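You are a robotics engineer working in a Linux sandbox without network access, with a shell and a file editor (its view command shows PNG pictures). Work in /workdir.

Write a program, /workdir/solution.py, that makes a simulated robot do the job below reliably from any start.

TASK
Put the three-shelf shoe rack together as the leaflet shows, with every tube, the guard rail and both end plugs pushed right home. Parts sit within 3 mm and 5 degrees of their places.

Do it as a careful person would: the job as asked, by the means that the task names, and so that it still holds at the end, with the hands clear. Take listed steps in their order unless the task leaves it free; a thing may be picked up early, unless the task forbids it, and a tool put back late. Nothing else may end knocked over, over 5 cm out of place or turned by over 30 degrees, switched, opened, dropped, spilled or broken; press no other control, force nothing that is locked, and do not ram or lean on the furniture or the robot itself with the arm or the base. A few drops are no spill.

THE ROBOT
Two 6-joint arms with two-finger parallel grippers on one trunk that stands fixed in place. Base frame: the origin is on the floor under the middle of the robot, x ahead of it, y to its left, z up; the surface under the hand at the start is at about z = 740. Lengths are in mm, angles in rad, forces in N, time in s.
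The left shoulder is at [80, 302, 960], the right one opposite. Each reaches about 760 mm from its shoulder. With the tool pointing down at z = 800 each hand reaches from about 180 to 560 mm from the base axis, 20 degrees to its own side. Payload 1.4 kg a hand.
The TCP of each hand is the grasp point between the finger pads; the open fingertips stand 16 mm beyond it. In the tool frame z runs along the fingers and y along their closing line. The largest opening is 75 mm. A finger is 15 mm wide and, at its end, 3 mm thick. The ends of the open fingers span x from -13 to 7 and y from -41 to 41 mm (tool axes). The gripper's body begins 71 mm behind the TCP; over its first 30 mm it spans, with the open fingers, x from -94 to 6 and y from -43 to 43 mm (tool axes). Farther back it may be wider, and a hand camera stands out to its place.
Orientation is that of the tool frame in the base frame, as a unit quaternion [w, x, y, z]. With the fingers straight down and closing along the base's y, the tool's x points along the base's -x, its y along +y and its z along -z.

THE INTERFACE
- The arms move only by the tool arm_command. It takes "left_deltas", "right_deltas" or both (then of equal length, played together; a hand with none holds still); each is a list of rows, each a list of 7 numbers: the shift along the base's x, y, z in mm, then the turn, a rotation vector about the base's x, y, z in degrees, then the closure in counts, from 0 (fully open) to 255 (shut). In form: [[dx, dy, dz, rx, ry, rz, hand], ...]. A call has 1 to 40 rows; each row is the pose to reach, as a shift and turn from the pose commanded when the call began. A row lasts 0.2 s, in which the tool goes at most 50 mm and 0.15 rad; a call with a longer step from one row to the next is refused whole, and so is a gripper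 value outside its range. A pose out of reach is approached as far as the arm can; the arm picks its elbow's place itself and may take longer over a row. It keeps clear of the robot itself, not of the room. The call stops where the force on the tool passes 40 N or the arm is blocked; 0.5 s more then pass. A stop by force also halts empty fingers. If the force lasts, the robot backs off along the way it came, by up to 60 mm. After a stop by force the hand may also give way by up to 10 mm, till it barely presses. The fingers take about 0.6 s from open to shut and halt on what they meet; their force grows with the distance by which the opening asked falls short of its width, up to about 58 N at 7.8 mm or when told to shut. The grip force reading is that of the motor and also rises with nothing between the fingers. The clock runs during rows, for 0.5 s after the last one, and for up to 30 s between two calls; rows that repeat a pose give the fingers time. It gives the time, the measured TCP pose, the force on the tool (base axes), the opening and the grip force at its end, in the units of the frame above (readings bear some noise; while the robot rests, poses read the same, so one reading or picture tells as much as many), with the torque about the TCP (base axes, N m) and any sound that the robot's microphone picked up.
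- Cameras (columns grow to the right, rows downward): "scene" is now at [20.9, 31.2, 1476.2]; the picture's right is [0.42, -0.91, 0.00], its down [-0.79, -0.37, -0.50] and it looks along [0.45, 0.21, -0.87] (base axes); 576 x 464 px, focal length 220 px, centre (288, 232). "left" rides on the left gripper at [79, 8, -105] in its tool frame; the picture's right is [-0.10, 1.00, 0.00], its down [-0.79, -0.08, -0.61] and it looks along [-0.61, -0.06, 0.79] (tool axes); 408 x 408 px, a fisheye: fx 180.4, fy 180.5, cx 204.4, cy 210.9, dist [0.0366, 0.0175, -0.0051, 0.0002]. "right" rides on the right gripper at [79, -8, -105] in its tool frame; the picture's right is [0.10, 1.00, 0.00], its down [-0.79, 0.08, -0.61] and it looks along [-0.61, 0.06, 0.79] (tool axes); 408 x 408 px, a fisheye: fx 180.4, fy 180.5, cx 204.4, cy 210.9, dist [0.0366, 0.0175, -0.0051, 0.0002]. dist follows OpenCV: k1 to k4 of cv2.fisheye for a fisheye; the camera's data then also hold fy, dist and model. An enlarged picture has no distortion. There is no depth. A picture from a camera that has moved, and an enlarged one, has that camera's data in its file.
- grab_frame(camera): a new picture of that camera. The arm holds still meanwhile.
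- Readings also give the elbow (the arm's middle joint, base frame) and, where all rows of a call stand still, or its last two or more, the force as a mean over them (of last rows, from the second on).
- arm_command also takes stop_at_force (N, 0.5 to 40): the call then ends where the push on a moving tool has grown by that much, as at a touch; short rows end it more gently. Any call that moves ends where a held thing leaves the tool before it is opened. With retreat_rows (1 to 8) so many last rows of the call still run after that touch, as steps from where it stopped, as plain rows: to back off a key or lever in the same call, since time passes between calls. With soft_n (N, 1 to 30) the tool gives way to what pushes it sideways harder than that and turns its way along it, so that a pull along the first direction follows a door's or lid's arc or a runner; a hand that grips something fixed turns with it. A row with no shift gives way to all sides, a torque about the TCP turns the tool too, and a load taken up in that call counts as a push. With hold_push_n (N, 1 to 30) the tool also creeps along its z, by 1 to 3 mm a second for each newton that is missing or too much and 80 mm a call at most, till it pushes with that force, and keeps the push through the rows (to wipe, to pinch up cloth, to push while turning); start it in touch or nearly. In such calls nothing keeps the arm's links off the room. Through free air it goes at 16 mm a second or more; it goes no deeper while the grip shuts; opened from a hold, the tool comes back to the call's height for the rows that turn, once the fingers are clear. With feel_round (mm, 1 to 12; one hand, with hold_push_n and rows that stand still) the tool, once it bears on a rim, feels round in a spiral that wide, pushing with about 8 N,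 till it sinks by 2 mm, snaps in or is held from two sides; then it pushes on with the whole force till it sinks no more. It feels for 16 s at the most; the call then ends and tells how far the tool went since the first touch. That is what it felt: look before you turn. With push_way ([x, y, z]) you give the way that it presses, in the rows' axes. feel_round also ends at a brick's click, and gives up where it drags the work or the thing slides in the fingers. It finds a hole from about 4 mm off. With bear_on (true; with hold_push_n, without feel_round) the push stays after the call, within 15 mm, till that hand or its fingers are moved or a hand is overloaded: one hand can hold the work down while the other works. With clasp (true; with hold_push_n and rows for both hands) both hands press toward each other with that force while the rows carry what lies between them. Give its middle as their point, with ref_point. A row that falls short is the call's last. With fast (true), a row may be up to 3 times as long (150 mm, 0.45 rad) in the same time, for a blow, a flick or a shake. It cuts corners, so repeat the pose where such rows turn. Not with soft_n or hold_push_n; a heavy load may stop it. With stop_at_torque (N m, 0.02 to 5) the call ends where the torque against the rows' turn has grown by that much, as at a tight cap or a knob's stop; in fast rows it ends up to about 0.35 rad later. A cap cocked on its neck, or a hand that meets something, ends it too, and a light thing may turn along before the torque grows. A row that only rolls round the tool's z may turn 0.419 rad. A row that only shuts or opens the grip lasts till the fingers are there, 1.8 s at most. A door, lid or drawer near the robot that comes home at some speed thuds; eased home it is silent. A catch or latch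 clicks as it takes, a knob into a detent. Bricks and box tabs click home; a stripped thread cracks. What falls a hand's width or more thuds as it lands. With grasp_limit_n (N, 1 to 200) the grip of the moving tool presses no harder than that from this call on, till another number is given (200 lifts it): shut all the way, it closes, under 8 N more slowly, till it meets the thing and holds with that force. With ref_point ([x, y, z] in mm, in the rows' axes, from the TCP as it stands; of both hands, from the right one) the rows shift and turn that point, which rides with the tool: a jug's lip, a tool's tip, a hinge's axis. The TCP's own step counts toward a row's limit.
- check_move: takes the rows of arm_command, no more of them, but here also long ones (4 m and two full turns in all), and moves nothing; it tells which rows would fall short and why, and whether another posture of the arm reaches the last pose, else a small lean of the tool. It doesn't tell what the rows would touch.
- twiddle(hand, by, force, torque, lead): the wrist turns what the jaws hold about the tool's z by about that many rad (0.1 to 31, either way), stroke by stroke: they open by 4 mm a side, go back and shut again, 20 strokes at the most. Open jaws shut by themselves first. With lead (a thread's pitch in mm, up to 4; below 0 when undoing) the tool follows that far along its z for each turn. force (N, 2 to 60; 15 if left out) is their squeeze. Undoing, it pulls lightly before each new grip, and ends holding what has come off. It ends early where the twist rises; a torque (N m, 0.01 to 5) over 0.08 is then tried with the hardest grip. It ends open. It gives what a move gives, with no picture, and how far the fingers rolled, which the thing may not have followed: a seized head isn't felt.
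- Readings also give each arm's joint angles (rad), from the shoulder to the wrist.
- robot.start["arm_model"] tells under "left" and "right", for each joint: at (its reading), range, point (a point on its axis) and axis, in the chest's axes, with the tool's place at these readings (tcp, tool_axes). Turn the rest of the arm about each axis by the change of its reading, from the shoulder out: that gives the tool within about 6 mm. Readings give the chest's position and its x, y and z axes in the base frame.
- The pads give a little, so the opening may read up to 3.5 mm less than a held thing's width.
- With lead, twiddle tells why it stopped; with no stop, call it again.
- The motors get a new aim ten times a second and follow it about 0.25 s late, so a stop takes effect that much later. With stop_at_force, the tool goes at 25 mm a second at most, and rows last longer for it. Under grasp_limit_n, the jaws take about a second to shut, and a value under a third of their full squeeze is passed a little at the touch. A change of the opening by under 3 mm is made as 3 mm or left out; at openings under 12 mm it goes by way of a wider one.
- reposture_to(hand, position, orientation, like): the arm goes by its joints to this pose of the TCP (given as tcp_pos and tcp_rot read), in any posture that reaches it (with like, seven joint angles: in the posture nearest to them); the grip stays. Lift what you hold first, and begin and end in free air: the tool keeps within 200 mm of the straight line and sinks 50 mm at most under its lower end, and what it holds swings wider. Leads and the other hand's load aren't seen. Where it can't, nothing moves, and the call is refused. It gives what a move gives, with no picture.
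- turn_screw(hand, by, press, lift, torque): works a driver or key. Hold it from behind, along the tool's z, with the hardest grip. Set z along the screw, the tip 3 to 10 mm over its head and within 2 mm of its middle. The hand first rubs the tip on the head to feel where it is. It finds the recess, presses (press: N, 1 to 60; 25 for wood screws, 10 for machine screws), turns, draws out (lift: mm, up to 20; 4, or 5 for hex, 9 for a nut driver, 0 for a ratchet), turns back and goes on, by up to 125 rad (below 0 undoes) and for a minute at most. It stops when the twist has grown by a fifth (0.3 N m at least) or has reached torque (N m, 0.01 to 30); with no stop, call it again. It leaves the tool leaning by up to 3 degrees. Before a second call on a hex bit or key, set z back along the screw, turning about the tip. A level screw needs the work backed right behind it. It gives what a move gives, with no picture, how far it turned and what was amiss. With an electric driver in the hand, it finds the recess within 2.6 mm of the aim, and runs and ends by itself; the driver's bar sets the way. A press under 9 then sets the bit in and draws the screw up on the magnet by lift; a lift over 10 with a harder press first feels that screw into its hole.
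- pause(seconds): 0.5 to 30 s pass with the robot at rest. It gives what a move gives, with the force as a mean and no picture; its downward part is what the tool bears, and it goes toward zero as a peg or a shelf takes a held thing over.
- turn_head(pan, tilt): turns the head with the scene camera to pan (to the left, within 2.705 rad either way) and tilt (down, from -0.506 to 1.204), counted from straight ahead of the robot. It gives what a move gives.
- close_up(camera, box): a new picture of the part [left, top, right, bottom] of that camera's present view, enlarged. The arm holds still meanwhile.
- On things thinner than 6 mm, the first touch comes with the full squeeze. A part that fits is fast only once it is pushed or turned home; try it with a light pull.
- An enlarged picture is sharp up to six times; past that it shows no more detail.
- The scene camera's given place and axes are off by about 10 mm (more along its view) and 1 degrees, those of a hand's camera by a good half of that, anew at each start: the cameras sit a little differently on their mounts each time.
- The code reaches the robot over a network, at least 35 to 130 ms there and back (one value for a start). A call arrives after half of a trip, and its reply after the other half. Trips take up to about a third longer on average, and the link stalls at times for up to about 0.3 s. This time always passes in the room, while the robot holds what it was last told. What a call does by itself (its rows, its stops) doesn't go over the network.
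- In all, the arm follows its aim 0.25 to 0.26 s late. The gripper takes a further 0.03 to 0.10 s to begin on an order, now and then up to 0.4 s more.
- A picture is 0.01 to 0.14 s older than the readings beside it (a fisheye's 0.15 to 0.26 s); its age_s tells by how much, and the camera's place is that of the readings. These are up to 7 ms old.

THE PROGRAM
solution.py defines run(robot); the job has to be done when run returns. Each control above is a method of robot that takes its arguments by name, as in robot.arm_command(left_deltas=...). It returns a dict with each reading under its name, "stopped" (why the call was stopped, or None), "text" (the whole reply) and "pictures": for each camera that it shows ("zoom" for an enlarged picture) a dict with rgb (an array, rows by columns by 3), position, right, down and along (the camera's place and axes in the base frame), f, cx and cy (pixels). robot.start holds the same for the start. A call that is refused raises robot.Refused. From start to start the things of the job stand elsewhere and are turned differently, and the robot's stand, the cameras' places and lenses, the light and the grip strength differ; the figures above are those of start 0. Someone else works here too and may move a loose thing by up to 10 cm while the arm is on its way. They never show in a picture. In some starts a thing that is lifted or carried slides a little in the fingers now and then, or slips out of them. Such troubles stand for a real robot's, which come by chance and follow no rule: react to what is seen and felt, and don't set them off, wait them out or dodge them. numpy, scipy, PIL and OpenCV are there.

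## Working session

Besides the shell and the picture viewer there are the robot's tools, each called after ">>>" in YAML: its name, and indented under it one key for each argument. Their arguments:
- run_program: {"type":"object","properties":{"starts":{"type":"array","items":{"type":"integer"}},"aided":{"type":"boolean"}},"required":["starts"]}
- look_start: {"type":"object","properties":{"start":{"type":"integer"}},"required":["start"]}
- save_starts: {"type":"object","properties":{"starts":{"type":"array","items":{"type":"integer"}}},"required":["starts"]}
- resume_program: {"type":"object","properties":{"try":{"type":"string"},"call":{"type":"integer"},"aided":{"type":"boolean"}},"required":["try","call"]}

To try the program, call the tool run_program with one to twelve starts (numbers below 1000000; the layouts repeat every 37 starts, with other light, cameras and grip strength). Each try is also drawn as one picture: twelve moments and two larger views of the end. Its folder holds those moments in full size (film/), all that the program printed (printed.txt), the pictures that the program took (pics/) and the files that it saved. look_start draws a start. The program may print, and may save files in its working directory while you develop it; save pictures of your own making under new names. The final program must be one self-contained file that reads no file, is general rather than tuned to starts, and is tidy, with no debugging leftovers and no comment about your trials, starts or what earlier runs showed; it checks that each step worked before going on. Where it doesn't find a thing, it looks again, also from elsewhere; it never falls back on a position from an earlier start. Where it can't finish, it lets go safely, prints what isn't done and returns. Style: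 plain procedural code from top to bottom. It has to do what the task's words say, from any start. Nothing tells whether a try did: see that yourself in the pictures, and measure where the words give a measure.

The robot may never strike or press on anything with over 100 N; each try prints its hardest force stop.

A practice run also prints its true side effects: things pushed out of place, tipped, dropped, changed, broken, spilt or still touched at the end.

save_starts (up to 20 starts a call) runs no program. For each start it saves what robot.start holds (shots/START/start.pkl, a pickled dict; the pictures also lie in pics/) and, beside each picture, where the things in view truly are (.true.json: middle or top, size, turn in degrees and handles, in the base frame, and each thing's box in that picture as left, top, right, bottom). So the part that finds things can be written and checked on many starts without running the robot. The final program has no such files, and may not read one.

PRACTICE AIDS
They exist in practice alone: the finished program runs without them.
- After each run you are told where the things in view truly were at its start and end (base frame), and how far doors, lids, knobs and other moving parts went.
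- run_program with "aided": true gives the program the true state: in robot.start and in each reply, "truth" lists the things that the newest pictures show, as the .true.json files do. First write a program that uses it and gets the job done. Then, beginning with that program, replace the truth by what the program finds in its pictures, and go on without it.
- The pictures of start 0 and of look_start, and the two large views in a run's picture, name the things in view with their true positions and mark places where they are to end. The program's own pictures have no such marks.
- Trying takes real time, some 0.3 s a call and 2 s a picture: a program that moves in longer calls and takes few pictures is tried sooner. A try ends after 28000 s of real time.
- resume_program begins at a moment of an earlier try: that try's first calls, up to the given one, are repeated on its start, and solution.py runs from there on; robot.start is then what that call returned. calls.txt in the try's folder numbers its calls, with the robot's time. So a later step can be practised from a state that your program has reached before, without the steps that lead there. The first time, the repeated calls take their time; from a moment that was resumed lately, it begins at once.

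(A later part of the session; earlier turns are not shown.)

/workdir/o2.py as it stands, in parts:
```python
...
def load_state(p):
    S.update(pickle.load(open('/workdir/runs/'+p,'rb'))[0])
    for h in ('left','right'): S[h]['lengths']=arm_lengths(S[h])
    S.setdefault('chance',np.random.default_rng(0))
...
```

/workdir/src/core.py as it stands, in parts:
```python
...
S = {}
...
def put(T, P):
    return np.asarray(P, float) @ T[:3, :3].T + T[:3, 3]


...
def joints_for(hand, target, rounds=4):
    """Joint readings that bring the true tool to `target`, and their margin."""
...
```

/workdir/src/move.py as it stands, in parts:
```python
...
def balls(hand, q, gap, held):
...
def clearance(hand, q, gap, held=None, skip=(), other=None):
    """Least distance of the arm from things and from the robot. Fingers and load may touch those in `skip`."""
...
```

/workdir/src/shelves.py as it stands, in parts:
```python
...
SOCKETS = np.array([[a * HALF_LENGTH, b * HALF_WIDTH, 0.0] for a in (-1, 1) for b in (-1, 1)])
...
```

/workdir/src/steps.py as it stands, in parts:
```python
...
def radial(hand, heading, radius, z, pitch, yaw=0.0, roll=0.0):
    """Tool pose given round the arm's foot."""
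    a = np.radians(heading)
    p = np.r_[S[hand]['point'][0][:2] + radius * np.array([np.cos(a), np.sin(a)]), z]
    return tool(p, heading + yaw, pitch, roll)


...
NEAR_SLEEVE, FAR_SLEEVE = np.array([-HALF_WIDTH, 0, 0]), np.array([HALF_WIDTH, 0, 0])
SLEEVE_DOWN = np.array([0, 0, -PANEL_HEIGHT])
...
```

```bash
cd /workdir && ls runs | tail -8; grep -n "CHECK" runs/054_start35/trace.txt; sed -n '/CHECK top_shelf/,$p' runs/054_start35/trace.txt | head -40; cat tmp/j1.py; python3 tmp/j1.py 054_start35 485 497
```

```text
050_start23
051_start23
052_start23
053_start20
054_start23
054_start32
054_start35
054_start8
29:[59 91s] CHECK ready at call 59 real 139
34:[74 115s] CHECK base_shelf at call 74 real 169
64:[171 277s] CHECK lower_tubes at call 171 real 392
99:[235 389s] CHECK lower_panels at call 235 real 565
119:[261 442s] CHECK middle_shelf at call 261 real 652
149:[355 606s] CHECK upper_tubes at call 355 real 932
184:[415 719s] CHECK upper_panels at call 415 real 1150
228:[484 890s] CHECK top_shelf at call 484 real 1416
[484 890s] CHECK top_shelf at call 484 real 1416
[485 890s] see_shelf 88 [ 496.33  296.96 1112.     -0.      0.    -90.55]
[485 890s] slide board [255.01 291.76 772.  ] [ 0.21 -0.37 -0.91] 0.55
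[492 909s]   missed by left [-27.01   0.    -0.76] [ 0.36  5.18 -0.51]
[493 913s]   missed by left [-26.64  -1.47  -2.21] [-0.38  6.27  1.12]
[494 914s]   slid [ 3.71 -1.73] 19.90
[496 918s]   missed by left [55.06  1.77  3.81] [ -0.08 -11.36  -0.37]
[499 925s] rail stands scene sides 2.0 s8|scene sides 1.2 s266 NO|scene sides 2.0 s8|scene sides 1.4 s7 turn [0.34 0.   1.61] moved [10.15  5.54 -0.02] sd [0.8 0.3 1. ]
[499 925s] MISHAP the rail is out of reach
[500 925s] see_shelf 88 [ 496.34  296.96 1112.     -0.      0.    -90.55]
[504 925s] bar 2.34 [177.93 337.5  828.5    0.    -0.     1.6 ]
[505 925s] see_shelf 89 [ 496.34  296.97 1112.     -0.      0.    -90.55]
[507 925s] rail stands scene sides 2.0 s4|scene sides 1.1 s52 NO|scene sides 2.0 s8|scene sides 1.3 s4 turn [ 0.03 -0.   -0.03] moved [-0.16  3.78 -0.05] sd [1.  0.4 1. ]
[507 925s] MISHAP the rail is out of reach
[508 925s] see_shelf 88 [ 496.34  296.96 1112.     -0.      0.    -90.56]
[512 925s] bar 2.33 [177.93 337.5  828.5    0.    -0.     1.6 ]
[513 925s] see_shelf 88 [ 496.34  296.96 1112.     -0.      0.    -90.55]
[515 925s] rail stands scene sides 2.0 s4|scene sides 1.1 s31 NO|scene sides 2.1 s6|scene sides 1.1 s3 turn [-0.15 -0.    0.01] moved [-0.14  4.05 -0.06] sd [1.1 0.4 1. ]
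[515 925s] MISHAP the rail is out of reach
[516 925s] see_shelf 88 [ 496.34  296.97 1112.     -0.      0.    -90.55]
[520 925s] bar 2.33 [177.92 337.5  828.5    0.    -0.     1.6 ]
[521 925s] see_shelf 89 [ 496.34  296.97 1112.     -0.      0.    -90.55]
[523 925s] rail stands scene sides 2.0 s4|scene sides 1.1 s56 NO|scene sides 2.1 s5|scene sides 1.3 s5 turn [ 0.18 -0.   -0.02] moved [-0.1   3.93 -0.07] sd [0.9 0.4 1. ]
[523 925s] MISHAP the rail is out of reach
[524 925s] see_shelf 88 [ 496.34  296.97 1112.     -0.      0.    -90.55]
[528 925s] bar 2.34 [177.92 337.5  828.5    0.    -0.     1.6 ]
[529 925s] see_shelf 88 [ 496.34  296.97 1111.99   -0.      0.    -90.55]
[531 925s] rail stands scene sides 2.0 s4|scene sides 1.1 s21 NO|scene sides 2.0 s8|scene sides 1.5 s5 turn [ 0.19 -0.   -0.03] moved [-0.16  3.94 -0.05] sd [1.  0.4 1. ]
[531 925s] MISHAP the rail is out of reach
[532 925s] see_shelf 89 [ 496.35  296.97 1111.99   -0.      0.    -90.55]
[536 925s] bar 2.33 [177.93 337.5  828.5    0.    -0.     1.6 ]
[537 925s] see_shelf 89 [ 496.35  296.97 1111.99   -0.      0.    -90.55]
[539 925s] rail stands scene sides 2.0 s4|scene sides 1.2 s66 NO|scene sides 2.1 s8|scene sides 1.5 s5 turn [ 0.2  -0.   -0.04] moved [-0.18  3.92 -0.06] sd [0.8 0.4 1. ]
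[539 925s] MISHAP the rail is out of reach
[539 925s] STOP the rail is out of reach
exec(open('/workdir/o2.py').read())
L=load_log(sys.argv[1])
for e in L:
    if int(sys.argv[2])<=e['n']<=int(sys.argv[3]) and 'r' in e:
        r=e['r']; print(e['n'],e['name'],r['t'],r['left_tcp_pos'],np.round(r['left_joint angles'],3),r['left_contact_force'],r['left_finger_gap'],'cmd0',e['cmd0']['left'][:3,3],'row',np.round(list(e['rows'].values())[0],1) if e['rows'] else None, r['stopped'])
486 arm_command 892.8 [111.9, 568.5, 1067.7] [-1.35 -0.35  0.    1.84  1.03  1.64  0.05] [0.4, -0.1, 0.5] 36.0 cmd0 [ 111.09  568.67 1067.85] row [  0.   0.   0.   0.   0.   0. 133.] None
487 arm_command 899.6 [259.2, 295.4, 812.0] [-0.1  -0.14  0.    2.67  0.42  1.2  -1.1 ] [1.1, 1.0, -0.4] 36.0 cmd0 [ 111.09  568.67 1067.85] row [ 147.9 -274.1 -255.6   -4.8   15.4 -140.3  133. ] None
488 arm_command 901.8 [260.3, 295.4, 774.0] [-0.1   0.03  0.    2.74  0.17  1.2  -1.1 ] [-0.4, -0.1, 1.3] 36.0 cmd0 [258.47 294.26 811.58] row [ -0.6  -0.4 -39.4   0.2   0.1   0.3 133. ] None
489 arm_command 903.4 [259.4, 295.9, 772.8] [-0.09  0.04  0.    2.75  0.17  1.2  -1.09] [0.4, 0.5, 1.0] 36.0 cmd0 [257.91 293.87 772.15] row [  0.2   0.7   0.1   0.2  -0.2   0.2 133. ] None
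490 arm_command 904.6 [259.1, 295.8, 772.5] [-0.09  0.04  0.    2.75  0.16  1.2  -1.09] [0.9, -0.4, 0.1] 36.0 cmd0 [258.19 295.66 772.11] row [  0.6  -0.6   0.7   0.   -0.3   0.  133. ] None
491 arm_command 905.9 [256.9, 294.3, 772.4] [-0.09  0.04  0.    2.75  0.17  1.2  -1.09] [0.2, 1.1, 0.8] 19.1 cmd0 [258.68 295.68 772.66] row [  0.   0.   0.   0.   0.   0. 255.] None
492 arm_command 909.3 [258.2, 294.4, 771.2] [-0.08  0.11  0.    2.66  0.27  1.22 -1.08] [-8.6, -0.1, 9.0] 19.8 cmd0 [258.68 295.68 772.66] row [ 26.1  -1.4  -0.6  -0.3   0.8   0.2 255. ] None
493 arm_command 912.7 [260.3, 293.1, 769.8] [-0.08  0.14  0.    2.63  0.28  1.21 -1.05] [-12.6, 1.2, 18.3] 19.9 cmd0 [257.78 294.32 771.37] row [ 30.1  -1.    0.8  -0.6  -5.    0.4 255. ] None
494 arm_command 913.9 [260.4, 292.8, 769.8] [-0.08  0.14  0.    2.63  0.28  1.21 -1.05] [-12.9, 0.7, 17.8] 19.9 cmd0 [261.2  291.88 769.94] row [ -0.    0.5  -0.1   0.1  -0.   -0.  255. ] None
495 arm_command 915.3 [269.5, 292.4, 768.7] [-0.08  0.15  0.    2.63  0.25  1.21 -1.04] [-8.7, 0.7, 11.8] 36.0 cmd0 [261.16 292.42 769.79] row [  0.   0.   0.   0.   0.   0. 133.] None
496 arm_command 917.5 [325.2, 294.3, 812.6] [-0.08  0.03  0.    2.54  0.26  1.19 -1.04] [0.5, 0.1, 0.0] 35.9 cmd0 [261.16 292.42 769.79] row [  9.6   0.9  40.    0.2  -1.8   0.3 133. ] None
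497 arm_command 925.4 [111.9, 566.3, 1064.8] [-1.34 -0.37  0.    1.86  1.02  1.64  0.04] [0.0, -1.2, -0.8] 35.9 cmd0 [325.84 295.23 813.78] row [-213.8  273.9  253.    -2.4  -12.1  138.5  133. ] None
```

```bash
cd /workdir && sed -n '/CHECK top_shelf/,$p' runs/054_start8/trace.txt | head -40;  python3 tmp/j1.py 054_start8 469 482; cat tmp/x3.py; cat tmp/ed.py
```

```text
[468 913s] CHECK top_shelf at call 468 real 1439
[469 913s] see_shelf 90 [ 507.39  307.45 1112.     -0.      0.    -90.57]
[469 913s] slide board [256.37 301.58 772.  ] [ 0.13 -0.22 -0.97] 0.65
[477 934s]   missed by left [-26.45   0.86  -0.02] [ 0.23  5.1  -0.52]
[478 938s]   missed by left [-25.66   1.49  -1.74] [0.53 5.62 0.76]
[479 939s]   slid [10.13  1.77] 20.30
[481 943s]   missed by left [50.17 -2.63  1.15] [ -1.01 -10.03  -0.45]
[484 951s] rail stands scene sides 2.1 s15|scene sides 1.8 s13|scene sides 2.0 s2|scene sides 1.2 s42 NO turn [0.03 0.   3.23] moved [11.7   3.25  0.04] sd [2.3 0.3 1. ]
[484 951s] rail grips [0.   0.   0.   1.75 0.   0.  ] 1.00 [-170.    0.    0.] 60.00
[484 951s] meeting [-170.    0.    0.] [0. 0. 0.] [340.   0. 980.] 87.00 0.95
[488 959s] rail stands scene sides 1.8 s4|scene sides 1.7 s14|scene sides 1.4 s3 turn [ 0.01 -0.01  0.5 ] moved [ 1.34 -3.02  0.32] sd [1.1 0.7 1. ]
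[500 982s] held rail scene sides 2.0 s7|scene sides 2.1 s16|scene end 3.2 s2|scene sides 1.8 s5|scene sides 1.9 s13|scene end 3.1 s0 turn [ 4.12 -0.37 -0.13] moved [-6.73 -2.97  0.79] sd [0.4 0.8 1.2] moved [-5.69 -3.03  3.47] sd [0.4 1.  1.6]
[506 1002s] taking [-0.27 -0.14  0.92]
[514 1024s] held rail scene sides 2.7 s3|scene sides 1.9 s9|scene end 3.2 s1|scene sides 2.6 s2|scene sides 2.0 s4|scene end 3.7 s0 turn [0.04 0.21 0.37] moved [ 2.41 -1.46 -1.63] sd [0.5 2.3 1.2] moved [-0.28 -1.45 -3.17] sd [0.5 0.6 0.4]
[514 1024s]   mouth [-0.41 -0.57  0.  ] 0.75
[514 1024s]   mouth [1.57 1.62 0.  ] 0.08
[514 1024s] rail misses [ 1.89 -1.48 10.49 -0.28 -1.48  6.89]
[517 1026s] held rail scene sides 2.7 s3|scene sides 1.9 s7|scene end 3.3 s1|scene sides 2.5 s2|scene sides 2.0 s4|scene end 1.3 s3 turn [-0.46  0.13  0.68] moved [ 5.43 -1.28 -2.74] sd [0.5 2.6 1.3] moved [ 0.45 -1.21 -3.72] sd [0.5 0.6 0.4]
[517 1026s]   mouth [0.21 0.07 0.  ] 0.79
[517 1026s]   mouth [ 1.51 -0.42  0.  ] 0.27
[517 1026s] rail misses [ 2.31  0.01 -0.92  1.21  0.02  1.03]
[520 1029s] held rail scene sides 2.7 s3|scene sides 1.9 s6|scene end 3.3 s1|scene sides 2.5 s2|scene sides 1.9 s5|scene end 3.4 s0 turn [0.02 0.28 0.36] moved [ 2.2  -1.43 -1.7 ] sd [0.4 2.2 1.2] moved [-0.45 -1.38 -3.74] sd [0.4 0.5 0.4]
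[520 1029s]   mouth [ 0.03 -0.15  0.  ] 0.80
[520 1029s]   mouth [0.91 0.02 0.  ] 0.39
[520 1029s] rail misses [-1.71 -0.91  0.55  0.48 -0.94 -1.46]
[523 1031s] held rail scene sides 2.7 s3|scene sides 1.9 s10|scene end 3.2 s1|scene sides 2.5 s6|scene sides 2.0 s5|scene end 3.3 s0 turn [-0.07  0.21  0.55] moved [ 2.98 -0.63 -1.44] sd [0.5 2.4 1.3] moved [-1.05 -0.57 -2.94] sd [0.5 0.6 0.4]
[523 1031s]   mouth [0.15 0.15 0.  ] 0.79
[523 1031s]   mouth [0.67 0.33 0.  ] 0.40
[523 1031s] rail misses [-0.38  1.07 -0.88 -0.93  1.07  0.72]
[524 1035s] rail half [  1.29   2.32 -12.31  -1.05   1.85 -12.11]
[526 1041s] rail down [  2.47   0.64 -18.53   0.6    0.17 -17.98]
[531 1054s] see_shelf 92 [ 508.22  307.36 1112.     -0.      0.    -90.7 ]
[532 1054s] guard scene sides 2.5 s2 turn [-0.    0.09  0.  ] moved [ 0.    0.   -0.99] sd [0.1 0.6 0.4]
[533 1054s] guard scene sides 2.7 s2 turn [-0.    0.06 -0.  ] moved [ 0.01 -0.   -1.01] sd [0.1 0.6 0.4]
[533 1054s] CHECK guard_rail at call 533 real 1662
[537 1054s] plugs [227.08 270.44   1.93 230.28 190.44   1.88 256.6  352.88   0.76 184.68 136.84   0.75]
[538 1054s] plug scene sides 2.0 s1|scene end 3.0 s0 turn [0. 0. 0.] moved [-0.69  0.01 -0.  ] sd [0.3 0.3 0. ]
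[538 1054s] plan plug 51 0.84
[541 1066s] there left sides 3.0 s0|left end 3.1 s0 turn [-0. -0.  0.] moved [-0.17 -0.48 -0.44] sd [0.6 1.7 1.1]
[548 1080s] held plug sight 0.85 [0.02 0.07 0.  ]|left tip 1.00 [-0.49  0.18] s0|left end 2.0 s0|scene tip 0.96 [-0.09 -1.13] s1 turn [-0.79 -0.28 -0.01] moved [ 1.43 -0.98 -0.21] sd [0.6 0.6 0.6]
470 arm_command 915.6 [106.6, 564.6, 1060.9] [-1.36 -0.36  0.    1.86  1.03  1.62 -0.02] [0.9, 0.1, -0.7] 36.0 cmd0 [ 105.79  565.06 1060.9 ] row [  0.   0.   0.   0.   0.   0. 133.] None
471 arm_command 922.5 [266.5, 301.3, 812.1] [ 0.02 -0.06  0.    2.59  0.48  1.37 -1.07] [0.4, 0.6, 1.0] 36.0 cmd0 [ 105.79  565.06 1060.9 ] row [ 159.  -264.1 -249.6   -6.4   26.8 -139.6  133. ] None
472 arm_command 923.8 [265.8, 300.8, 811.8] [ 0.02 -0.06  0.    2.59  0.48  1.37 -1.07] [0.2, -0.5, 0.5] 36.0 cmd0 [265.93 300.49 811.32] row [ -0.6  -0.6   0.8   0.   -0.2   0.4 133. ] None
473 arm_command 926.0 [265.2, 299.1, 772.6] [ 0.02  0.09  0.    2.67  0.24  1.37 -1.07] [-0.4, 0.1, -0.3] 36.0 cmd0 [265.72 300.19 811.89] row [ -1.3  -0.7 -40.5  -0.2   0.1  -0.7 133. ] None
474 arm_command 927.3 [266.0, 299.4, 772.2] [ 0.02  0.1   0.    2.67  0.24  1.37 -1.08] [-0.3, 0.1, -0.5] 36.0 cmd0 [264.43 299.47 771.35] row [  2.2   0.6   0.9  -0.1  -0.6   0.  133. ] None
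475 arm_command 929.5 [263.1, 301.1, 772.1] [ 0.02  0.1   0.    2.66  0.25  1.37 -1.06] [-0.1, 1.1, 0.2] 36.0 cmd0 [267.27 299.35 772.16] row [ -2.    2.3  -0.    0.5   0.9   1.  133. ] None
476 arm_command 931.0 [263.0, 301.5, 772.1] [ 0.02  0.1   0.    2.66  0.25  1.37 -1.07] [-1.0, -0.3, 0.7] 19.1 cmd0 [263.04 302.32 772.06] row [  0.   0.   0.   0.   0.   0. 255.] None
477 arm_command 934.5 [264.9, 302.6, 772.2] [ 0.02  0.17  0.    2.57  0.36  1.38 -1.08] [-7.8, -2.1, 5.8] 20.0 cmd0 [263.04 302.32 772.06] row [ 28.3   0.   -0.2  -0.1  -0.1  -0.4 255. ] None
478 arm_command 937.9 [267.4, 303.3, 770.4] [ 0.02  0.2   0.    2.54  0.37  1.38 -1.06] [-12.3, -2.2, 12.0] 20.6 cmd0 [264.86 303.14 771.93] row [ 29.2  -1.8  -0.1  -0.5  -4.8   0.9 255. ] None
479 arm_command 939.2 [273.2, 303.5, 770.2] [ 0.02  0.2   0.    2.54  0.35  1.39 -1.05] [-9.5, -1.2, 11.0] 20.3 cmd0 [268.38 302.81 770.1 ] row [ -0.1  -0.1   0.3  -0.   -0.   -0.1 255. ] None
480 arm_command 940.7 [289.4, 299.4, 768.5] [ 0.02  0.22  0.    2.53  0.29  1.36 -1.05] [-4.4, -1.5, 3.3] 36.2 cmd0 [268.26 302.7  770.41] row [  0.   0.   0.   0.   0.   0. 133.] None
481 arm_command 943.0 [339.2, 296.7, 809.8] [ 0.01  0.11  0.    2.44  0.31  1.35 -1.06] [0.3, -0.3, 0.1] 36.2 cmd0 [268.26 302.7  770.41] row [ 22.1  -2.3  39.1  -0.8  -4.3   0.  133. ] None
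482 arm_command 950.9 [110.5, 564.5, 1060.1] [-1.33 -0.36  0.    1.87  1.02  1.64 -0.02] [0.7, -0.4, -0.8] 36.2 cmd0 [340.51 297.86 810.86] row [-233.2  266.1  250.2   -2.5  -21.4  137.5  133. ] None
def main(robot):
    go_on(robot, '/workdir/runs/044_start89/upper_tubes.pkl', slice(5, 6))
import re
def sub(path, old, new, count=1):
    path='/workdir/src/'+path+'.py'
    s=open(path).read()
    assert s.count(old)>=1, (path, old[:60])
    assert count!=1 or s.count(old)==1, (path, 'many', old[:60])
    open(path,'w').write(s.replace(old,new))
def swap(path, name, new):
    path='/workdir/src/'+path+'.py'
    L=open(path).read().split('\n')
    i=[k for k,l in enumerate(L) if l.startswith('def '+name+'(')]
    assert len(i)==1, name
    i=i[0]; j=i+1
    while j<len(L) and (not L[j] or L[j][0]==' '): j+=1
    tail=L[j:]
    body=new.strip('\n').split('\n')+(['',''] if tail else ['']) if new.strip() else []
    open(path,'w').write('\n'.join(L[:i]+body+tail))
```

```bash
cd /workdir && cat o2.py && cat tmp/i1.py && cat src/see.py
```

```text
# offline access to the program's functions
import sys,os,pickle
src=''.join(open(f'/workdir/src/{p}.py').read() for p in ['core','move','see','shelves','parts','steps'] if os.path.exists(f'/workdir/src/{p}.py'))
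exec(src.replace('def run(robot)','def job(robot)')); exec(open('/workdir/src/dev.py').read())
from PIL import Image
def load_state(p):
    S.update(pickle.load(open('/workdir/runs/'+p,'rb'))[0])
    for h in ('left','right'): S[h]['lengths']=arm_lengths(S[h])
    S.setdefault('chance',np.random.default_rng(0))
def tile(ims,cols,out='/workdir/tmp/a.png'):
    h=max(i.shape[0] for i in ims);w=max(i.shape[1] for i in ims)
    M=np.zeros((h*((len(ims)+cols-1)//cols),w*cols,3),np.uint8)
    for k,i in enumerate(ims):
        if i.ndim==2: i=np.dstack([i]*3)
        M[k//cols*h:k//cols*h+i.shape[0],k%cols*w:k%cols*w+i.shape[1]]=np.clip(i,0,255)
    Image.fromarray(M).save(out)
import json,glob
def pics(run):
    """pictures of a run, in order, with call number n, C (camera-from-table), tool poses"""
    log=pickle.load(open(f'/workdir/runs/{run}/log.pkl','rb'))
    es=[e for e in log if 'pic' in e]
    fs=sorted(glob.glob(f'/workdir/runs/{run}/pics/*.png'),key=lambda f:int(os.path.basename(f).split('_')[0]))
    fs=[f for f in fs if not os.path.basename(f).startswith('000')]
    fs=fs[len(fs)-len(es):]
    out=[]
    for e,f in zip(es,fs):
        p=dict(e['pic']);p['rgb']=np.array(Image.open(f).convert('RGB'));p['n']=e['n'];p['C']=p['from']=e.get('C');p['tool']=e.get('tool');p['file']=f;p['truth']=e.get('truth');out.append(p)
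    return out
def load_log(run): return pickle.load(open(f'/workdir/runs/{run}/log.pkl','rb'))
def mark(p,P,im=None,col=(0,255,0),r=2,C=None):
    im=p['rgb'].copy() if im is None else im
    for u in pixels(p,put(p['C'] if C is None else C,np.reshape(P,(-1,3)))):
        if np.abs(u).max()<5000: cv2.circle(im,tuple(int(round(v*16-8)) for v in u),int(r*16),col,1,cv2.LINE_AA,4)
    return im
def outline(p,T,z0,z1,r,im,col=(0,255,0),C=None):
    C=p['C'] if C is None else C
    X=C@T;e=inv(X)[:3,3];side=unit(np.cross([0,0,1],e))
    for s in (-1,1): mark(p,put(T,np.linspace([0,0,z0],[0,0,z1],14)+s*r*side),im,col,0.5,C)
    a=np.linspace(0,6.28,16)
    for z in (z0,z1): mark(p,put(T,np.c_[r*np.cos(a),r*np.sin(a),a*0+z]),im,col,0.5,C)
    return im
def show(run,a,b,h='left'):
    load_state(run+'/end.pkl')
    for e in load_log(run):
        if a<=e['n']<=b and 'r' in e and h+'_deltas' in e['rows']:
            c=e['cmd0'][h]; s=np.array(e['rows'][h+'_deltas']); C=rigid(turn(np.radians(s[3:6]))@c[:3,:3], c[:3,3]+s[:3])
            q=np.array(e['r'][h+'_joint angles'])[JOINTS]
            print(e['n'],true_chain(h,q)[0][:3,3].round(1),'lag',(e['r'][h+'_tcp_pos']-C[:3,3]).round(1),'F',e['r'][h+'_contact_force'],'dq',((posture(h,C)[0]-q)*1000).round(),'miss',e.get('miss',np.zeros(3))[:3].round(1),'gap',e['r'][h+'_finger_gap'],'q',q)
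exec(open('/workdir/o2.py').read())
run=sys.argv[1]; ns=list(map(int,sys.argv[2:]))
P={p['n']:p for p in pics(run)}
ims=[]
for n in ns:
    if n in P:
        im=P[n]['rgb']; s=420/max(im.shape[:2]); im=cv2.resize(im,None,fx=s,fy=s,interpolation=cv2.INTER_AREA)
        cv2.putText(im,f"{n} {P[n]['eye']}",(3,14),0,0.5,(0,255,0)); ims.append(im)
tile(ims,4)

# ---------------------------------------------------------------- cameras

def camera_pose(picture):
    axes = np.c_[picture['right'], picture['down'], picture['along']]
    return rigid(Rotation.from_matrix(axes).as_matrix(), picture['position'])


def eye(name):
    """Camera-from-table transform, as well as it is known now."""
    return inv(S['scene'] if name == 'scene' else camera_of(name))


def pixels(picture, v):
    """Where points in the camera's frame show in a picture."""
    v = np.asarray(v, float)
    if picture.get('model') == 'fisheye':
        r = np.hypot(v[..., 0], v[..., 1]) + 1e-9
        angle = np.arctan2(r, v[..., 2])
        scale = angle * np.polyval([*picture['dist'][::-1], 1], np.minimum(angle, 1.6) ** 2) / r
    else:
        scale = 1 / np.maximum(v[..., 2], 1e-3)
    return np.stack([picture['f'] * scale * v[..., 0] + picture['cx'],
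                     picture.get('fy', picture['f']) * scale * v[..., 1] + picture['cy']], -1)


def rays(picture, u):
    x = (u[..., 0] - picture['cx']) / picture['f']
    y = (u[..., 1] - picture['cy']) / picture.get('fy', picture['f'])
    r = np.hypot(x, y) + 1e-9
    if picture.get('model') == 'fisheye':
        t = np.linspace(0, 1.6, 400)
        angle = np.interp(r, t * np.polyval([*picture['dist'][::-1], 1], t ** 2), t)
    else:
        angle = np.arctan(r)
    return np.stack([x / r * np.sin(angle), y / r * np.sin(angle), np.cos(angle)], -1)


def on_plane(picture, T, u):
    """Where pixels meet the xy plane of T (camera-from-plane), in T's coordinates."""
    X = inv(T)
    d = rays(picture, u) @ X[:3, :3].T
    t = -X[2, 3] / np.where(np.abs(d[..., 2]) < 1e-9, 1e-9, d[..., 2])
    return X[:3, 3] + d * np.where(t > 0, t, 1e6)[..., None]


def sample(picture, v):
    """Colours at a 2-D array of points in the camera's frame, and which are in view."""
    u = np.clip(pixels(picture, v) - 0.5, -1e4, 1e4).astype(np.float32)
    height, width = picture['rgb'].shape[:2]
    inside = (u[..., 0] > 1) & (u[..., 0] < width - 2) & (u[..., 1] > 1) & (u[..., 1] < height - 2)
    colours = cv2.remap(picture['rgb'].astype(np.float32), u[..., 0], u[..., 1], cv2.INTER_CUBIC,
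                        borderMode=cv2.BORDER_REPLICATE)
    return colours.clip(0, 255), inside


def grid(x0, x1, y0, y1, spacing, z=0.0):
    x, y = np.meshgrid(np.arange(x0, x1 + 1e-6, spacing), np.arange(y0, y1 + 1e-6, spacing))
    return np.stack([x, y, np.full_like(x, z)], -1)


def whole_view(name):
    picture = call('grab_frame', camera=name)['pictures'][name]
    picture['from'] = eye(name) if 'scene' in S else None
    return picture


def close_view(name, points, margin=8.0):
    """Enlarged picture round some points of the table frame, or None if they are out of view."""
    lens = S['lenses'][name]
    size = np.array(lens['rgb'].shape[1::-1])
    v = put(eye(name), np.reshape(points, (-1, 3)))
    v = v[v[:, 2] > 0.42 * np.linalg.norm(v, axis=1)]
    u = pixels(lens, v)
    u = u[(u > 0).all(1) & (u < size).all(1)]
    if not len(u):
        return None
    pad = margin * lens['f'] / (v[:, 2] if name == 'scene' else np.linalg.norm(v, axis=1)).min()
    middle, half = (u.min(0) + u.max(0)) / 2, np.maximum(np.ptp(u, axis=0) / 2 + pad, 14)
    border = 0 if name == 'scene' else 7
    low, high = np.maximum(middle - half, border), np.minimum(middle + half, size - border)
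    picture = call('close_up', camera=name, box=[int(round(b)) for b in (*low, *high)])['pictures']['zoom']
    picture['eye'], picture['from'] = name, eye(name)
    return picture


def peak(score):
    """Sub-pixel place of the best score, and that score; -1 if it lies on the border."""
    j, i = np.unravel_index(np.argmax(score), score.shape)
    if not (0 < j < score.shape[0] - 1 and 0 < i < score.shape[1] - 1):
        return np.array([i, j], float), -1.0
    w = score[j - 1:j + 2, i - 1:i + 2].astype(float)
    slope = np.array([w[1, 2] - w[1, 0], w[2, 1] - w[0, 1]]) / 2
    mixed = (w[2, 2] + w[0, 0] - w[0, 2] - w[2, 0]) / 4
    bend = np.array([[w[1, 2] + w[1, 0] - 2 * w[1, 1], mixed], [mixed, w[2, 1] + w[0, 1] - 2 * w[1, 1]]])
    return np.array([i, j]) + np.clip(-np.linalg.solve(bend - 1e-9 * np.eye(2), slope), -1, 1), score[j, i]


def ring_scores(picture, T, centre, reach, radius, wall, spacing, outer, arc=1.0):
    """How well a rim round a dark bore fits at every place near `centre` in the xy plane of T."""
    k = int(round(reach / spacing))
    n = k + int((radius + wall) / spacing) + 2
    colours, inside = sample(picture, put(T, grid(-n, n, -n, n, 1) * spacing + centre))
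    light = np.log(colours.max(2) + 15)

    def at(r, angle):
        M = np.float32([[1, 0, n - k + r * np.cos(angle) / spacing], [0, 1, n - k + r * np.sin(angle) / spacing]])
        return cv2.warpAffine(light, M, (2 * k + 1, 2 * k + 1), flags=cv2.INTER_LINEAR | cv2.WARP_INVERSE_MAP)
    score = 0
    for angle in (np.arange(24) - 11.5) * arc * np.pi / 12:
        rim = at(radius, angle)
        score = score + np.tanh((rim - at(radius - wall, angle)) / 0.25)
        score = score + outer * np.tanh((rim - at(radius + wall, angle)) / 0.25)
    return score / 24 / (1 + outer) * inside[n - k:n + k + 1, n - k:n + k + 1]


def find_ring(picture, T, centre, reach, radius=6.8, wall=1.9, outer=0.6, arc=1.0):
    centre = np.array(centre, float)
    for reach, spacing in ((reach, 0.5), (1.5, 0.25)):
        scores, k = ring_scores(picture, T, centre, reach, radius, wall, spacing, outer, arc), round(reach / spacing)
        tops = np.argwhere((scores == cv2.dilate(scores, np.ones((3, 3), np.uint8)))[1:-1, 1:-1]) + 1
        if not len(tops):
            return centre, -1.0
        j, i = max(tops, key=lambda u: scores[tuple(u)] - 0.12 * ((u - k) ** 2).sum() / k ** 2)
        u, score = peak(scores[j - 1:j + 2, i - 1:i + 2])
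        centre[:2] += (u - 1 + [i, j] - k) * spacing
    return centre, score


# ---------------------------------------------------------------- prints

def learn_print(pictures, T, half_x, half_y, spacing=0.6):
    """Flat copy of a printed face (table-from-face T), from pictures that show it."""
    total, weight = 0, 1e-6
    for picture in pictures:
        colours, inside = sample(picture, put(eye(picture['eye']) @ T, grid(-half_x, half_x, -half_y, half_y, spacing)))
        share = np.minimum(cv2.distanceTransform(inside.astype(np.uint8), cv2.DIST_L2, 3), 40)[..., None]
        total, weight = total + colours * share, weight + share
    return dict(rgb=(total / weight).astype(np.float32), half=np.array([half_x, half_y]), spacing=spacing)


def detail(image, size):
    image = np.sqrt(image.astype(np.float32).clip(0))
    return cv2.GaussianBlur(image, (0, 0), 0.8) - cv2.GaussianBlur(image, (0, 0), size)


def match_print(picture, T, copy, reach, half=11, shrink=1):
    """Points of a print (camera-from-face T) and the pixels where they are truly seen."""
    height, width = np.array(picture['rgb'].shape[:2]) // shrink
    image = cv2.resize(picture['rgb'][:height * shrink, :width * shrink], (width, height), interpolation=cv2.INTER_AREA)
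    fine = (grid(0, 2 * width - 1, 0, 2 * height - 1, 1)[..., :2] + 0.5) * shrink / 2
    place = on_plane(picture, T, fine)[..., :2]
    inside = (np.abs(place) < copy['half']).all(2)
    nothing = np.zeros((0, 3)), np.zeros((0, 2))
    if inside.sum() < 2000:
        return nothing
    place = ((place + copy['half']) / copy['spacing']).clip(-1e4, 1e4).astype(np.float32)
    footprint = np.median(np.minimum(*[np.linalg.norm(np.gradient(place, axis=a), axis=2)[inside] for a in (0, 1)]))
    source = cv2.GaussianBlur(copy['rgb'], (0, 0), max(0.3, 0.5 * footprint))
    model = cv2.remap(source, place[..., 0], place[..., 1], cv2.INTER_LINEAR, borderMode=cv2.BORDER_REPLICATE)
    model = detail(cv2.resize(model, (width, height), interpolation=cv2.INTER_AREA), 0.6 * half)
    image = cv2.copyMakeBorder(detail(image, 0.6 * half), reach, reach, reach, reach, cv2.BORDER_CONSTANT)
    usable = cv2.erode(inside[::2, ::2].astype(np.uint8), np.ones((2 * half + 1,) * 2, np.uint8), borderValue=0)
    stride = max(2 * half // 3, int(np.sqrt(usable.sum() / 120)))
    expected, seen = [], []
    for j, i in np.argwhere(usable[::stride, ::stride]) * stride:
        patch = model[j - half:j + half + 1, i - half:i + half + 1]
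        weak, strong = np.linalg.eigvalsh(np.cov(np.diff(patch, axis=1)[1:].ravel(), np.diff(patch, axis=0)[:, 1:].ravel()))
        if weak < max(0.004, 0.06 * strong):
            continue
        window = image[j - half:j + half + 1 + 2 * reach, i - half:i + half + 1 + 2 * reach]
        u, score = peak(cv2.matchTemplate(window, patch, cv2.TM_CCOEFF_NORMED))
        if score > 0.62:
            expected.append([i, j])
            seen.append(u - reach + [i, j])
    if not seen:
        return nothing
    return on_plane(picture, T, (np.array(expected) + 0.5) * shrink), (np.array(seen) + 0.5) * shrink


def agreeing(picture, T, points, seen, within):
    """The matches that are displaced alike, so that stray ones are left out."""
    if len(points) < 4:
        return points[:0], seen[:0]
    moved = seen - pixels(picture, put(T, points))
    apart = np.linalg.norm(seen[:, None] - seen, axis=2)
    alike = np.linalg.norm(moved[:, None] - moved, axis=2) < within + 0.07 * apart
    keep = alike[alike.sum(1).argmax()]
    return points[keep], seen[keep]


def fit(misses, prior, tolerance):
    """Small pose change that brings the misses (pixels) to zero, its information, and the misses left."""
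    weight = np.linalg.cholesky(np.linalg.inv(prior)).T
    x = np.zeros(6)
    scales = np.array([0.1, 0.1, 0.1, 3e-4, 3e-4, 3e-4])
    for wide in (8, 4, 2, 1, 1, 1):
        r = misses(x)
        J = np.array([misses(x + d) - r for d in np.diag(scales)]).T / scales
        w = 1 / (tolerance ** 2 + (r / wide) ** 2)
        information = J.T @ (J * w[:, None])
        x = x - np.linalg.solve(information + weight.T @ weight, J.T @ (w * r) + weight.T @ weight @ x)
    return x, information, misses(x)


def spread(mm, degrees):
    return np.diag(np.r_[np.broadcast_to(mm, 3), np.radians(np.broadcast_to(degrees, 3))] ** 2)


def face_points(T, copy):
    return put(T, grid(-copy['half'][0], copy['half'][0], -copy['half'][1], copy['half'][1], 15).reshape(-1, 3))


def track_print(pictures, T, copy, prior, rough=False):
    """Pose of a printed face near T, and the number of patches that bear it out."""
    count = 0
    for reach, shrink, tolerance in ((14, 3, 2.0), (6, 2, 1.0), (3, 1, 0.35))[0 if rough else 1:]:
        found = []
        for picture in pictures:
            C = eye(picture['eye'])
            points, seen = match_print(picture, C @ T, copy, reach, 11 if shrink == 1 else 8, shrink)
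            found.append((picture, C, *agreeing(picture, C @ T, points, seen, 2.5 * shrink)))
        if sum(len(f[2]) for f in found) < 6:
            count = 0
            continue
        x, _, left = fit(lambda x: np.concatenate([(pixels(p, put(C @ T @ nudge(x), points)) - seen).ravel()
                                                   for p, C, points, seen in found]), prior, tolerance)
        T = T @ nudge(x)
        count = int((np.linalg.norm(left.reshape(-1, 2), axis=1) < 2 * tolerance).sum())
    return T, count


def learn_point(hand, picture, point, seen):
    """Teach the arm that its camera shows a known point of the table frame where it had placed `seen`."""
    C, pixel = picture['from'], pixels(picture, put(picture['from'], seen))
    x, information, _ = fit(lambda x: pixels(picture, put(inv(nudge(x)) @ C, point)) - pixel, spread(30, 0.01), 0.25 * picture['f'] / put(C, point)[2])
    learn_arm(hand, inv(C) @ nudge(x), np.linalg.inv(information + np.linalg.inv(spread(100, 30))))
    picture['from'] = eye(hand)


def locate_hand(hand, faces, rough=False):
    """Find the hand's camera against shelf prints at known places and teach that to the arm."""
    copy, C = S['print'], eye(hand)
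    H = camera_slopes(hand)
    prior = 4 * H @ S[hand]['cov'] @ H.T + spread(1.0, 0.15)
    start = C

    def improve(pairs, reach, shrink, tolerance):
        found = []
        for picture, T in pairs:
            points, seen = match_print(picture, C @ T, copy, reach, 11 if reach < 5 else 8, shrink)
            points, seen = agreeing(picture, C @ T, points, seen, 2.5 * shrink)
            found.append((picture, put(T, points), seen))
        if sum(len(f[1]) for f in found) < 8:
            return C, None, 0
        x, information, left = fit(lambda x: np.concatenate([(pixels(p, put(inv(nudge(x)) @ start, points)) - seen).ravel()
                                                             for p, points, seen in found]), prior, tolerance)
        good = int((np.linalg.norm(left.reshape(-1, 2), axis=1) < 2 * tolerance).sum())
        return inv(nudge(x)) @ start, information, good

    if rough:
        picture = whole_view(hand)
        for reach, tolerance in ((24, 2.0), (6, 0.7)):
            C, _, good = improve([(picture, T) for T in faces], reach, 1, tolerance)
    pairs = []
    for T in faces:
        points = face_points(T, copy)
        v = put(C, points)
        points = points[v[:, 2] > 0.58 * np.linalg.norm(v, axis=1)]
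        if len(points) > 40 and len(pairs) < 2:
            pairs.append((close_view(hand, points, 0), T))
    pairs = [pair for pair in pairs if pair[0] is not None]
    C, _, good = improve(pairs, 7, 2, 1.0)
    C, information, good = improve(pairs, 3, 1, 0.35)
    note('locate', hand, len(pairs), good, twist(start @ inv(C)) * [1, 1, 1, 57.3, 57.3, 57.3])  # DEV
    if good < 15:
        return False
    learn_arm(hand, inv(C), np.linalg.inv(information * 12 / good + np.linalg.inv(spread(30, 5))) + spread(0.1, 0.015))
    return True
```

View /workdir/start0/pics/000_scene.png

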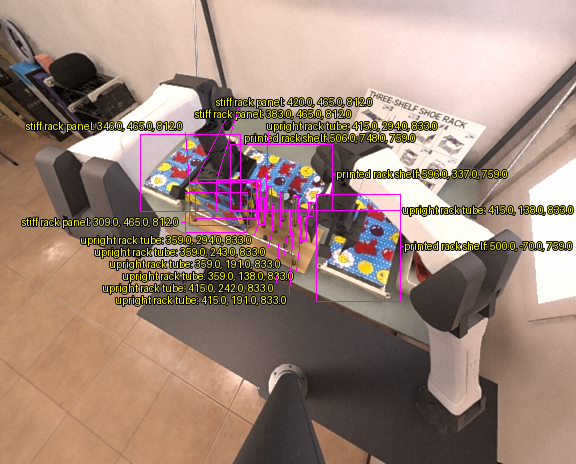

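```bash
cd /workdir && cat > tmp/k1.py <<'EOF'
exec(open('/workdir/o2.py').read())
load_state('054_start35/ready.pkl')
print(S['scene'][:3,3], S['left']['range'])
P=np.array([put(T,s) for T in S['panels'] for s in (NEAR_SLEEVE,FAR_SLEEVE,FAR_SLEEVE+SLEEVE_DOWN)]+[put(S['loose'][0],s) for s in SOCKETS])
print(P.round())
P=P[:12]
sight=np.linspace(S['scene'][:3,3],P,80).reshape(-1,3)
for heading in (80,90,100,110,120):
  for radius,z,pitch in ((270,1060,55),(350,1060,55),(350,980,55),(430,1000,45),(430,1060,45),(500,1000,40)):
    G=radial('left',heading,radius,z,pitch)
    q,m=joints_for('left',G)
    c,r=balls('left',q,30,None)
    d=cdist(sight,c)-r
    print(heading,radius,z,pitch,'margin %.2f'%m,'sight %.0f'%d.min(),d.min(0).argmin(),'clear %.0f'%clearance('left',q,30),S['nearest'])
EOF
python3 tmp/k1.py; cat src/parts.py | sed -n 1,140p
```

```text
[  31.4    34.7  1493.59] [[-2.58  3.02]
 [-1.54  2.06]
 [ 0.03  3.05]
 [-1.54  1.54]
 [ 0.03  3.11]
 [-2.06  2.06]]
[[276. 349. 873.]
 [275. 577. 873.]
 [275. 577. 751.]
 [239. 350. 873.]
 [239. 578. 873.]
 [239. 578. 751.]
 [312. 350. 873.]
 [312. 578. 873.]
 [312. 578. 751.]
 [202. 349. 873.]
 [200. 577. 873.]
 [200. 577. 751.]
 [180. 648. 778.]
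 [172. 876. 778.]
 [603. 662. 778.]
 [595. 890. 778.]]
80 270 1060 55 margin 0.52 sight 15 5 clear 115 ('rail', np.int64(0))
80 350 1060 55 margin 0.58 sight 16 3 clear 115 ('rail', np.int64(0))
80 350 980 55 margin 0.90 sight 15 3 clear 115 ('rail', np.int64(0))
80 430 1000 45 margin 1.08 sight 19 2 clear 115 ('rail', np.int64(0))
80 430 1060 45 margin 0.84 sight 18 2 clear 115 ('rail', np.int64(0))
80 500 1000 40 margin 1.00 sight 20 2 clear 115 ('rail', np.int64(0))
90 270 1060 55 margin 0.52 sight 4 4 clear 117 ('rail', np.int64(0))
90 350 1060 55 margin 0.58 sight 17 3 clear 117 ('rail', np.int64(0))
90 350 980 55 margin 0.90 sight 16 4 clear 117 ('rail', np.int64(0))
90 430 1000 45 margin 1.04 sight 24 2 clear 117 ('rail', np.int64(0))
90 430 1060 45 margin 0.84 sight 24 2 clear 117 ('rail', np.int64(0))
90 500 1000 40 margin 1.00 sight 30 2 clear 117 ('rail', np.int64(0))
100 270 1060 55 margin 0.52 sight -7 4 clear 119 ('rail', np.int64(0))
100 350 1060 55 margin 0.58 sight 18 4 clear 119 ('rail', np.int64(0))
100 350 980 55 margin 0.87 sight 15 4 clear 119 ('rail', np.int64(0))
100 430 1000 45 margin 0.87 sight 29 2 clear 119 ('rail', np.int64(0))
100 430 1060 45 margin 0.84 sight 29 2 clear 119 ('rail', np.int64(0))
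100 500 1000 40 margin 0.87 sight 38 2 clear 119 ('rail', np.int64(0))
110 270 1060 55 margin 0.51 sight -18 4 clear 121 ('rail', np.int64(0))
110 350 1060 55 margin 0.58 sight 18 4 clear 121 ('rail', np.int64(0))
110 350 980 55 margin 0.70 sight 13 4 clear 121 ('rail', np.int64(0))
110 430 1000 45 margin 0.69 sight 34 2 clear 121 ('rail', np.int64(0))
110 430 1060 45 margin 0.70 sight 34 2 clear 121 ('rail', np.int64(0))
110 500 1000 40 margin 0.69 sight 47 2 clear 121 ('rail', np.int64(0))
120 270 1060 55 margin 0.51 sight -29 4 clear 123 ('rail', np.int64(0))
120 350 1060 55 margin 0.53 sight 17 4 clear 123 ('rail', np.int64(0))
120 350 980 55 margin 0.52 sight 11 4 clear 123 ('rail', np.int64(0))
120 430 1000 45 margin 0.52 sight 38 2 clear 123 ('rail', np.int64(0))
120 430 1060 45 margin 0.52 sight 38 2 clear 123 ('rail', np.int64(0))
120 500 1000 40 margin 0.52 sight 54 2 clear 124 ('rail', np.int64(0))


# ---------------------------------------------------------------- rods
# Tubes, sleeves, the rail and the plugs are seen by their outlines. An outline
# mark is (picture, point of the part, pixel where it shows, normal of the edge in
# mm per pixel). A belief is a part's pose and its covariance, in the part's axes.

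def edge_strength(colours, along):
    """Colour gradients of a sampled strip, across (columns) and along it, after smoothing along it."""
    smooth = cv2.GaussianBlur(np.sqrt(colours + 8), (0, 0), sigmaX=0.7, sigmaY=along)
    return np.gradient(smooth, axis=1), np.gradient(smooth, axis=0)


def nearness(k):
    """Weights for k steps to either side of where a thing is expected."""
    return 1 - 0.3 * np.linspace(-1, 1, 2 * k + 1) ** 2


def rod_sides(picture, T, A, B, radius, reach, tilt=None, slack=0.05):
    """Marks on both sides of a rod whose axis runs from A to B in the frame T (camera-from-part), a score, and the miss of its radius."""
    A, B, eye_at = np.array(A, float), np.array(B, float), inv(T)[:3, 3]
    side = unit(np.cross(B - A, A - eye_at))
    spacing = max(0.6 * np.linalg.norm((A + B) / 2 - eye_at) / picture['f'], reach / 70)
    k, w = int(reach / spacing), radius / spacing
    m = int((reach if tilt is None else tilt) / spacing) + 1
    n = k + m + int(w) + 4
    colours, inside = sample(picture, put(T, np.linspace(A, B, 96)[:, None] + np.arange(-n, n + 1)[:, None] * spacing * side))
    rows = np.flatnonzero(inside[:, n])
    if len(rows) < 30:
        return [], 0.0, 0.0
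    across, along = (np.linalg.norm(g, axis=2)[rows] for g in edge_strength(colours, 0.8))
    along *= spacing / (np.linalg.norm(B - A) / 95)
    strength = (np.log1p(across / 0.05) * across ** 2 / (across ** 2 + 6 * along ** 2 + 1e-6) * inside[rows]).astype(np.float32)
    size = strength.shape[::-1]
    profile = np.array([cv2.warpAffine(strength, np.float32([[1, 2 * s / size[1], -s], [0, 1, 0]]), size,
                                       flags=cv2.INTER_LINEAR | cv2.WARP_INVERSE_MAP).mean(0) for s in range(-m - 2, m + 3)])
    ridge = (profile - cv2.GaussianBlur(profile, (0, 0), sigmaX=4, sigmaY=0.1) * 0.5).clip(0)
    loose = max(1, int(round(slack * w)))
    best = cv2.dilate(ridge, np.ones((3, 2 * loose + 1), np.uint8))
    columns = np.arange(n - k, n + k + 1)
    pair = np.sqrt(best[2:-2, columns - int(round(w))] * best[2:-2, columns + int(round(w))])
    j, i = np.unravel_index((pair * nearness(m)[:, None] * nearness(k)).argmax(), pair.shape)
    ends = A + (B - A) * rows[[0, -1], None] / 95
    marks, miss = [], -radius
    for sign in (-1, 1):
        column = columns[i] + sign * int(round(w))
        u = peak(np.pad(profile[j:j + 5, column - loose - 1:column + loose + 2], 1, 'edge') - 1e-3 * np.pad(np.zeros((5, 2 * loose + 3)), 1, constant_values=1))[0]
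        offset, slope = u[0] + column - loose - 2 - n, u[1] + j - m - 3
        miss += sign * offset * spacing / 2
        seen = pixels(picture, put(T, ends + np.outer(offset + slope * np.array([-1, 1]), side) * spacing))
        normal = unit((seen[1] - seen[0])[::-1] * [1, -1])
        size = (pixels(picture, put(T, ends + side)) - pixels(picture, put(T, ends))) @ normal
        marks += [(picture, end + sign * radius * side, pixel, normal / s) for end, pixel, s in zip(ends, seen, size)]
    return marks, pair[j, i], abs(miss)


def rod_end(picture, T, end, outward, radius, reach, plain):
    """Mark on the outline of a rod's flat end, and a score. A plain rod ends at the first clear edge."""
    end, outward, eye_at = np.array(end, float), unit(outward), inv(T)[:3, 3]
    view = unit(end - eye_at)
    side = unit(np.cross(outward, view))
    bulge = np.cross(outward, side) * np.copysign(1, view @ outward)
    spacing = 0.6 * np.linalg.norm(end - eye_at) / picture['f'] / np.linalg.norm(np.cross(outward, view))
    angles = np.arcsin(np.linspace(-0.75, 0.75, 15))
    arc = end + radius * (np.outer(np.sin(angles), side) + np.outer(np.cos(angles), bulge))
    k = int(reach / spacing) + 1
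    colours, inside = sample(picture, put(T, arc[:, None] + np.arange(-k, k + 1)[:, None] * spacing * outward))
    profile = (np.log1p(np.linalg.norm(edge_strength(colours, 0.5)[0], axis=2) / 0.05) * inside).mean(0)
    if plain:
        clear = (profile[:-1] > 1.35) & (np.diff(profile) < 0)
        profile[clear.argmax() + 2:] *= 1 - clear.any()
    u, score = peak(np.outer([0.5, 1, 0.5], profile * nearness(k)))
    seen = pixels(picture, put(T, arc[7] + np.outer([u[0] - k, u[0] - k + 1], outward) * spacing))
    return [(picture, arc[7], seen[0], unit(seen[1] - seen[0]) * put(T, end)[2] / picture['f'] * abs(put(T, view + eye_at)[2]))], score


def take_marks(belief, marks, tolerance=0.3):
    """Work marks into a belief, unless they are at odds with it."""
    T, prior = belief['T'], belief['cov']
    x, information, left = fit(lambda x: np.array([(pixels(picture, put(picture['from'] @ T @ nudge(x), point)) - seen) @ normal
                                                   for picture, point, seen, normal in marks]), prior, tolerance)
    surprise = x @ np.linalg.solve(prior, x) + left @ left / tolerance ** 2
    DEV['marks'].append((DEV['n'], [(m[0].get('n'), m[2]) for m in marks]))  # DEV
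    DEV['last'] = f'{surprise:.0f}'  # DEV
    if surprise > 20:
        return False
    belief.update(T=T @ nudge(x), cov=np.linalg.inv(information + np.linalg.inv(prior)))
    return True


def point_doubt(belief, point):
    """Covariance of a point of the part, in the part's axes."""
    J = np.c_[np.eye(3), np.cross(np.eye(3), point).T]
    return J @ belief['cov'] @ J.T


def unhidden(picture, points, skip):
    """Which points of the table frame are hidden neither by things nor by an arm."""
    towards = inv(picture['from'])[:3, 3] - points
    length = np.minimum(np.linalg.norm(towards, axis=1, keepdims=True) - 25, 400)
    along = points[:, None] + (towards / np.linalg.norm(towards, axis=1, keepdims=True) * length)[:, None] * np.linspace(0.04, 1, 60)[:, None]
    free = distances(along.reshape(-1, 3))[[name not in skip and name != 'board' for name in S['boxes']]].min(0, initial=99) > 1
    for hand in {'left', 'right'} - {picture['eye']}:
        centres, radii = balls(hand, S[hand]['q'], S[hand]['gap'], None)
        free &= (np.linalg.norm(along.reshape(-1, 1, 3) - centres, axis=2) > radii + 3).all(1)
    return free.reshape(len(points), -1).all(1)


def see_sides(belief, picture, A, B, radius, skip=(), tolerance=0.3):
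    points = np.linspace(A, B, 16)
    points = points[unhidden(picture, put(belief['T'], points), skip)] if picture else points[:0]
    if len(points) < 5:
        return False
    T, A, B = picture['from'] @ belief['T'], points[0], points[-1]
    side = unit(np.cross(B - A, A - inv(T)[:3, 3]))
    reach = 1.5 + 3 * np.sqrt(max(side @ point_doubt(belief, p) @ side for p in (A, B)))
    lever = np.cross((B - A) / 2, side)
    marks, score, miss = rod_sides(picture, T, A, B, radius, reach, 0.7 + 3 * np.sqrt(lever @ belief['cov'][3:, 3:] @ lever))
    DEV['last'] = '-'  # DEV
    used = score > 0.7 and take_marks(belief, marks, max(tolerance, miss))
    DEV['sees'].append(f"{picture['eye']} sides {score:.1f} s{DEV['last']}{'' if used else ' NO'}")  # DEV
    return used


def see_end(belief, picture, end, outward, radius, skip=(), plain=False):
    if not picture or not unhidden(picture, put(belief['T'], [end + 5 * np.asarray(outward)]), skip)[0]:
        return False
    T = picture['from'] @ belief['T']
    view = unit(end - inv(T)[:3, 3])
    normal = (outward - view * (view @ outward)) / (1 - (view @ outward) ** 2)
    marks, score = rod_end(picture, T, end, outward, radius, 1.5 + 3 * np.sqrt(normal @ point_doubt(belief, end) @ normal), plain)
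    DEV['last'] = '-'  # DEV
    used = score > 1.0 and take_marks(belief, marks)
    DEV['sees'].append(f"{picture['eye']} end {score:.1f} s{DEV['last']}{'' if used else ' NO'}")  # DEV
    return used


def see_mouth(belief, picture, centre, kind, skip=()):
    """Work a round opening that faces up the part's z into a belief."""
    if not picture or not unhidden(picture, put(belief['T'], [centre + 3 * UP]), skip)[0]:
```

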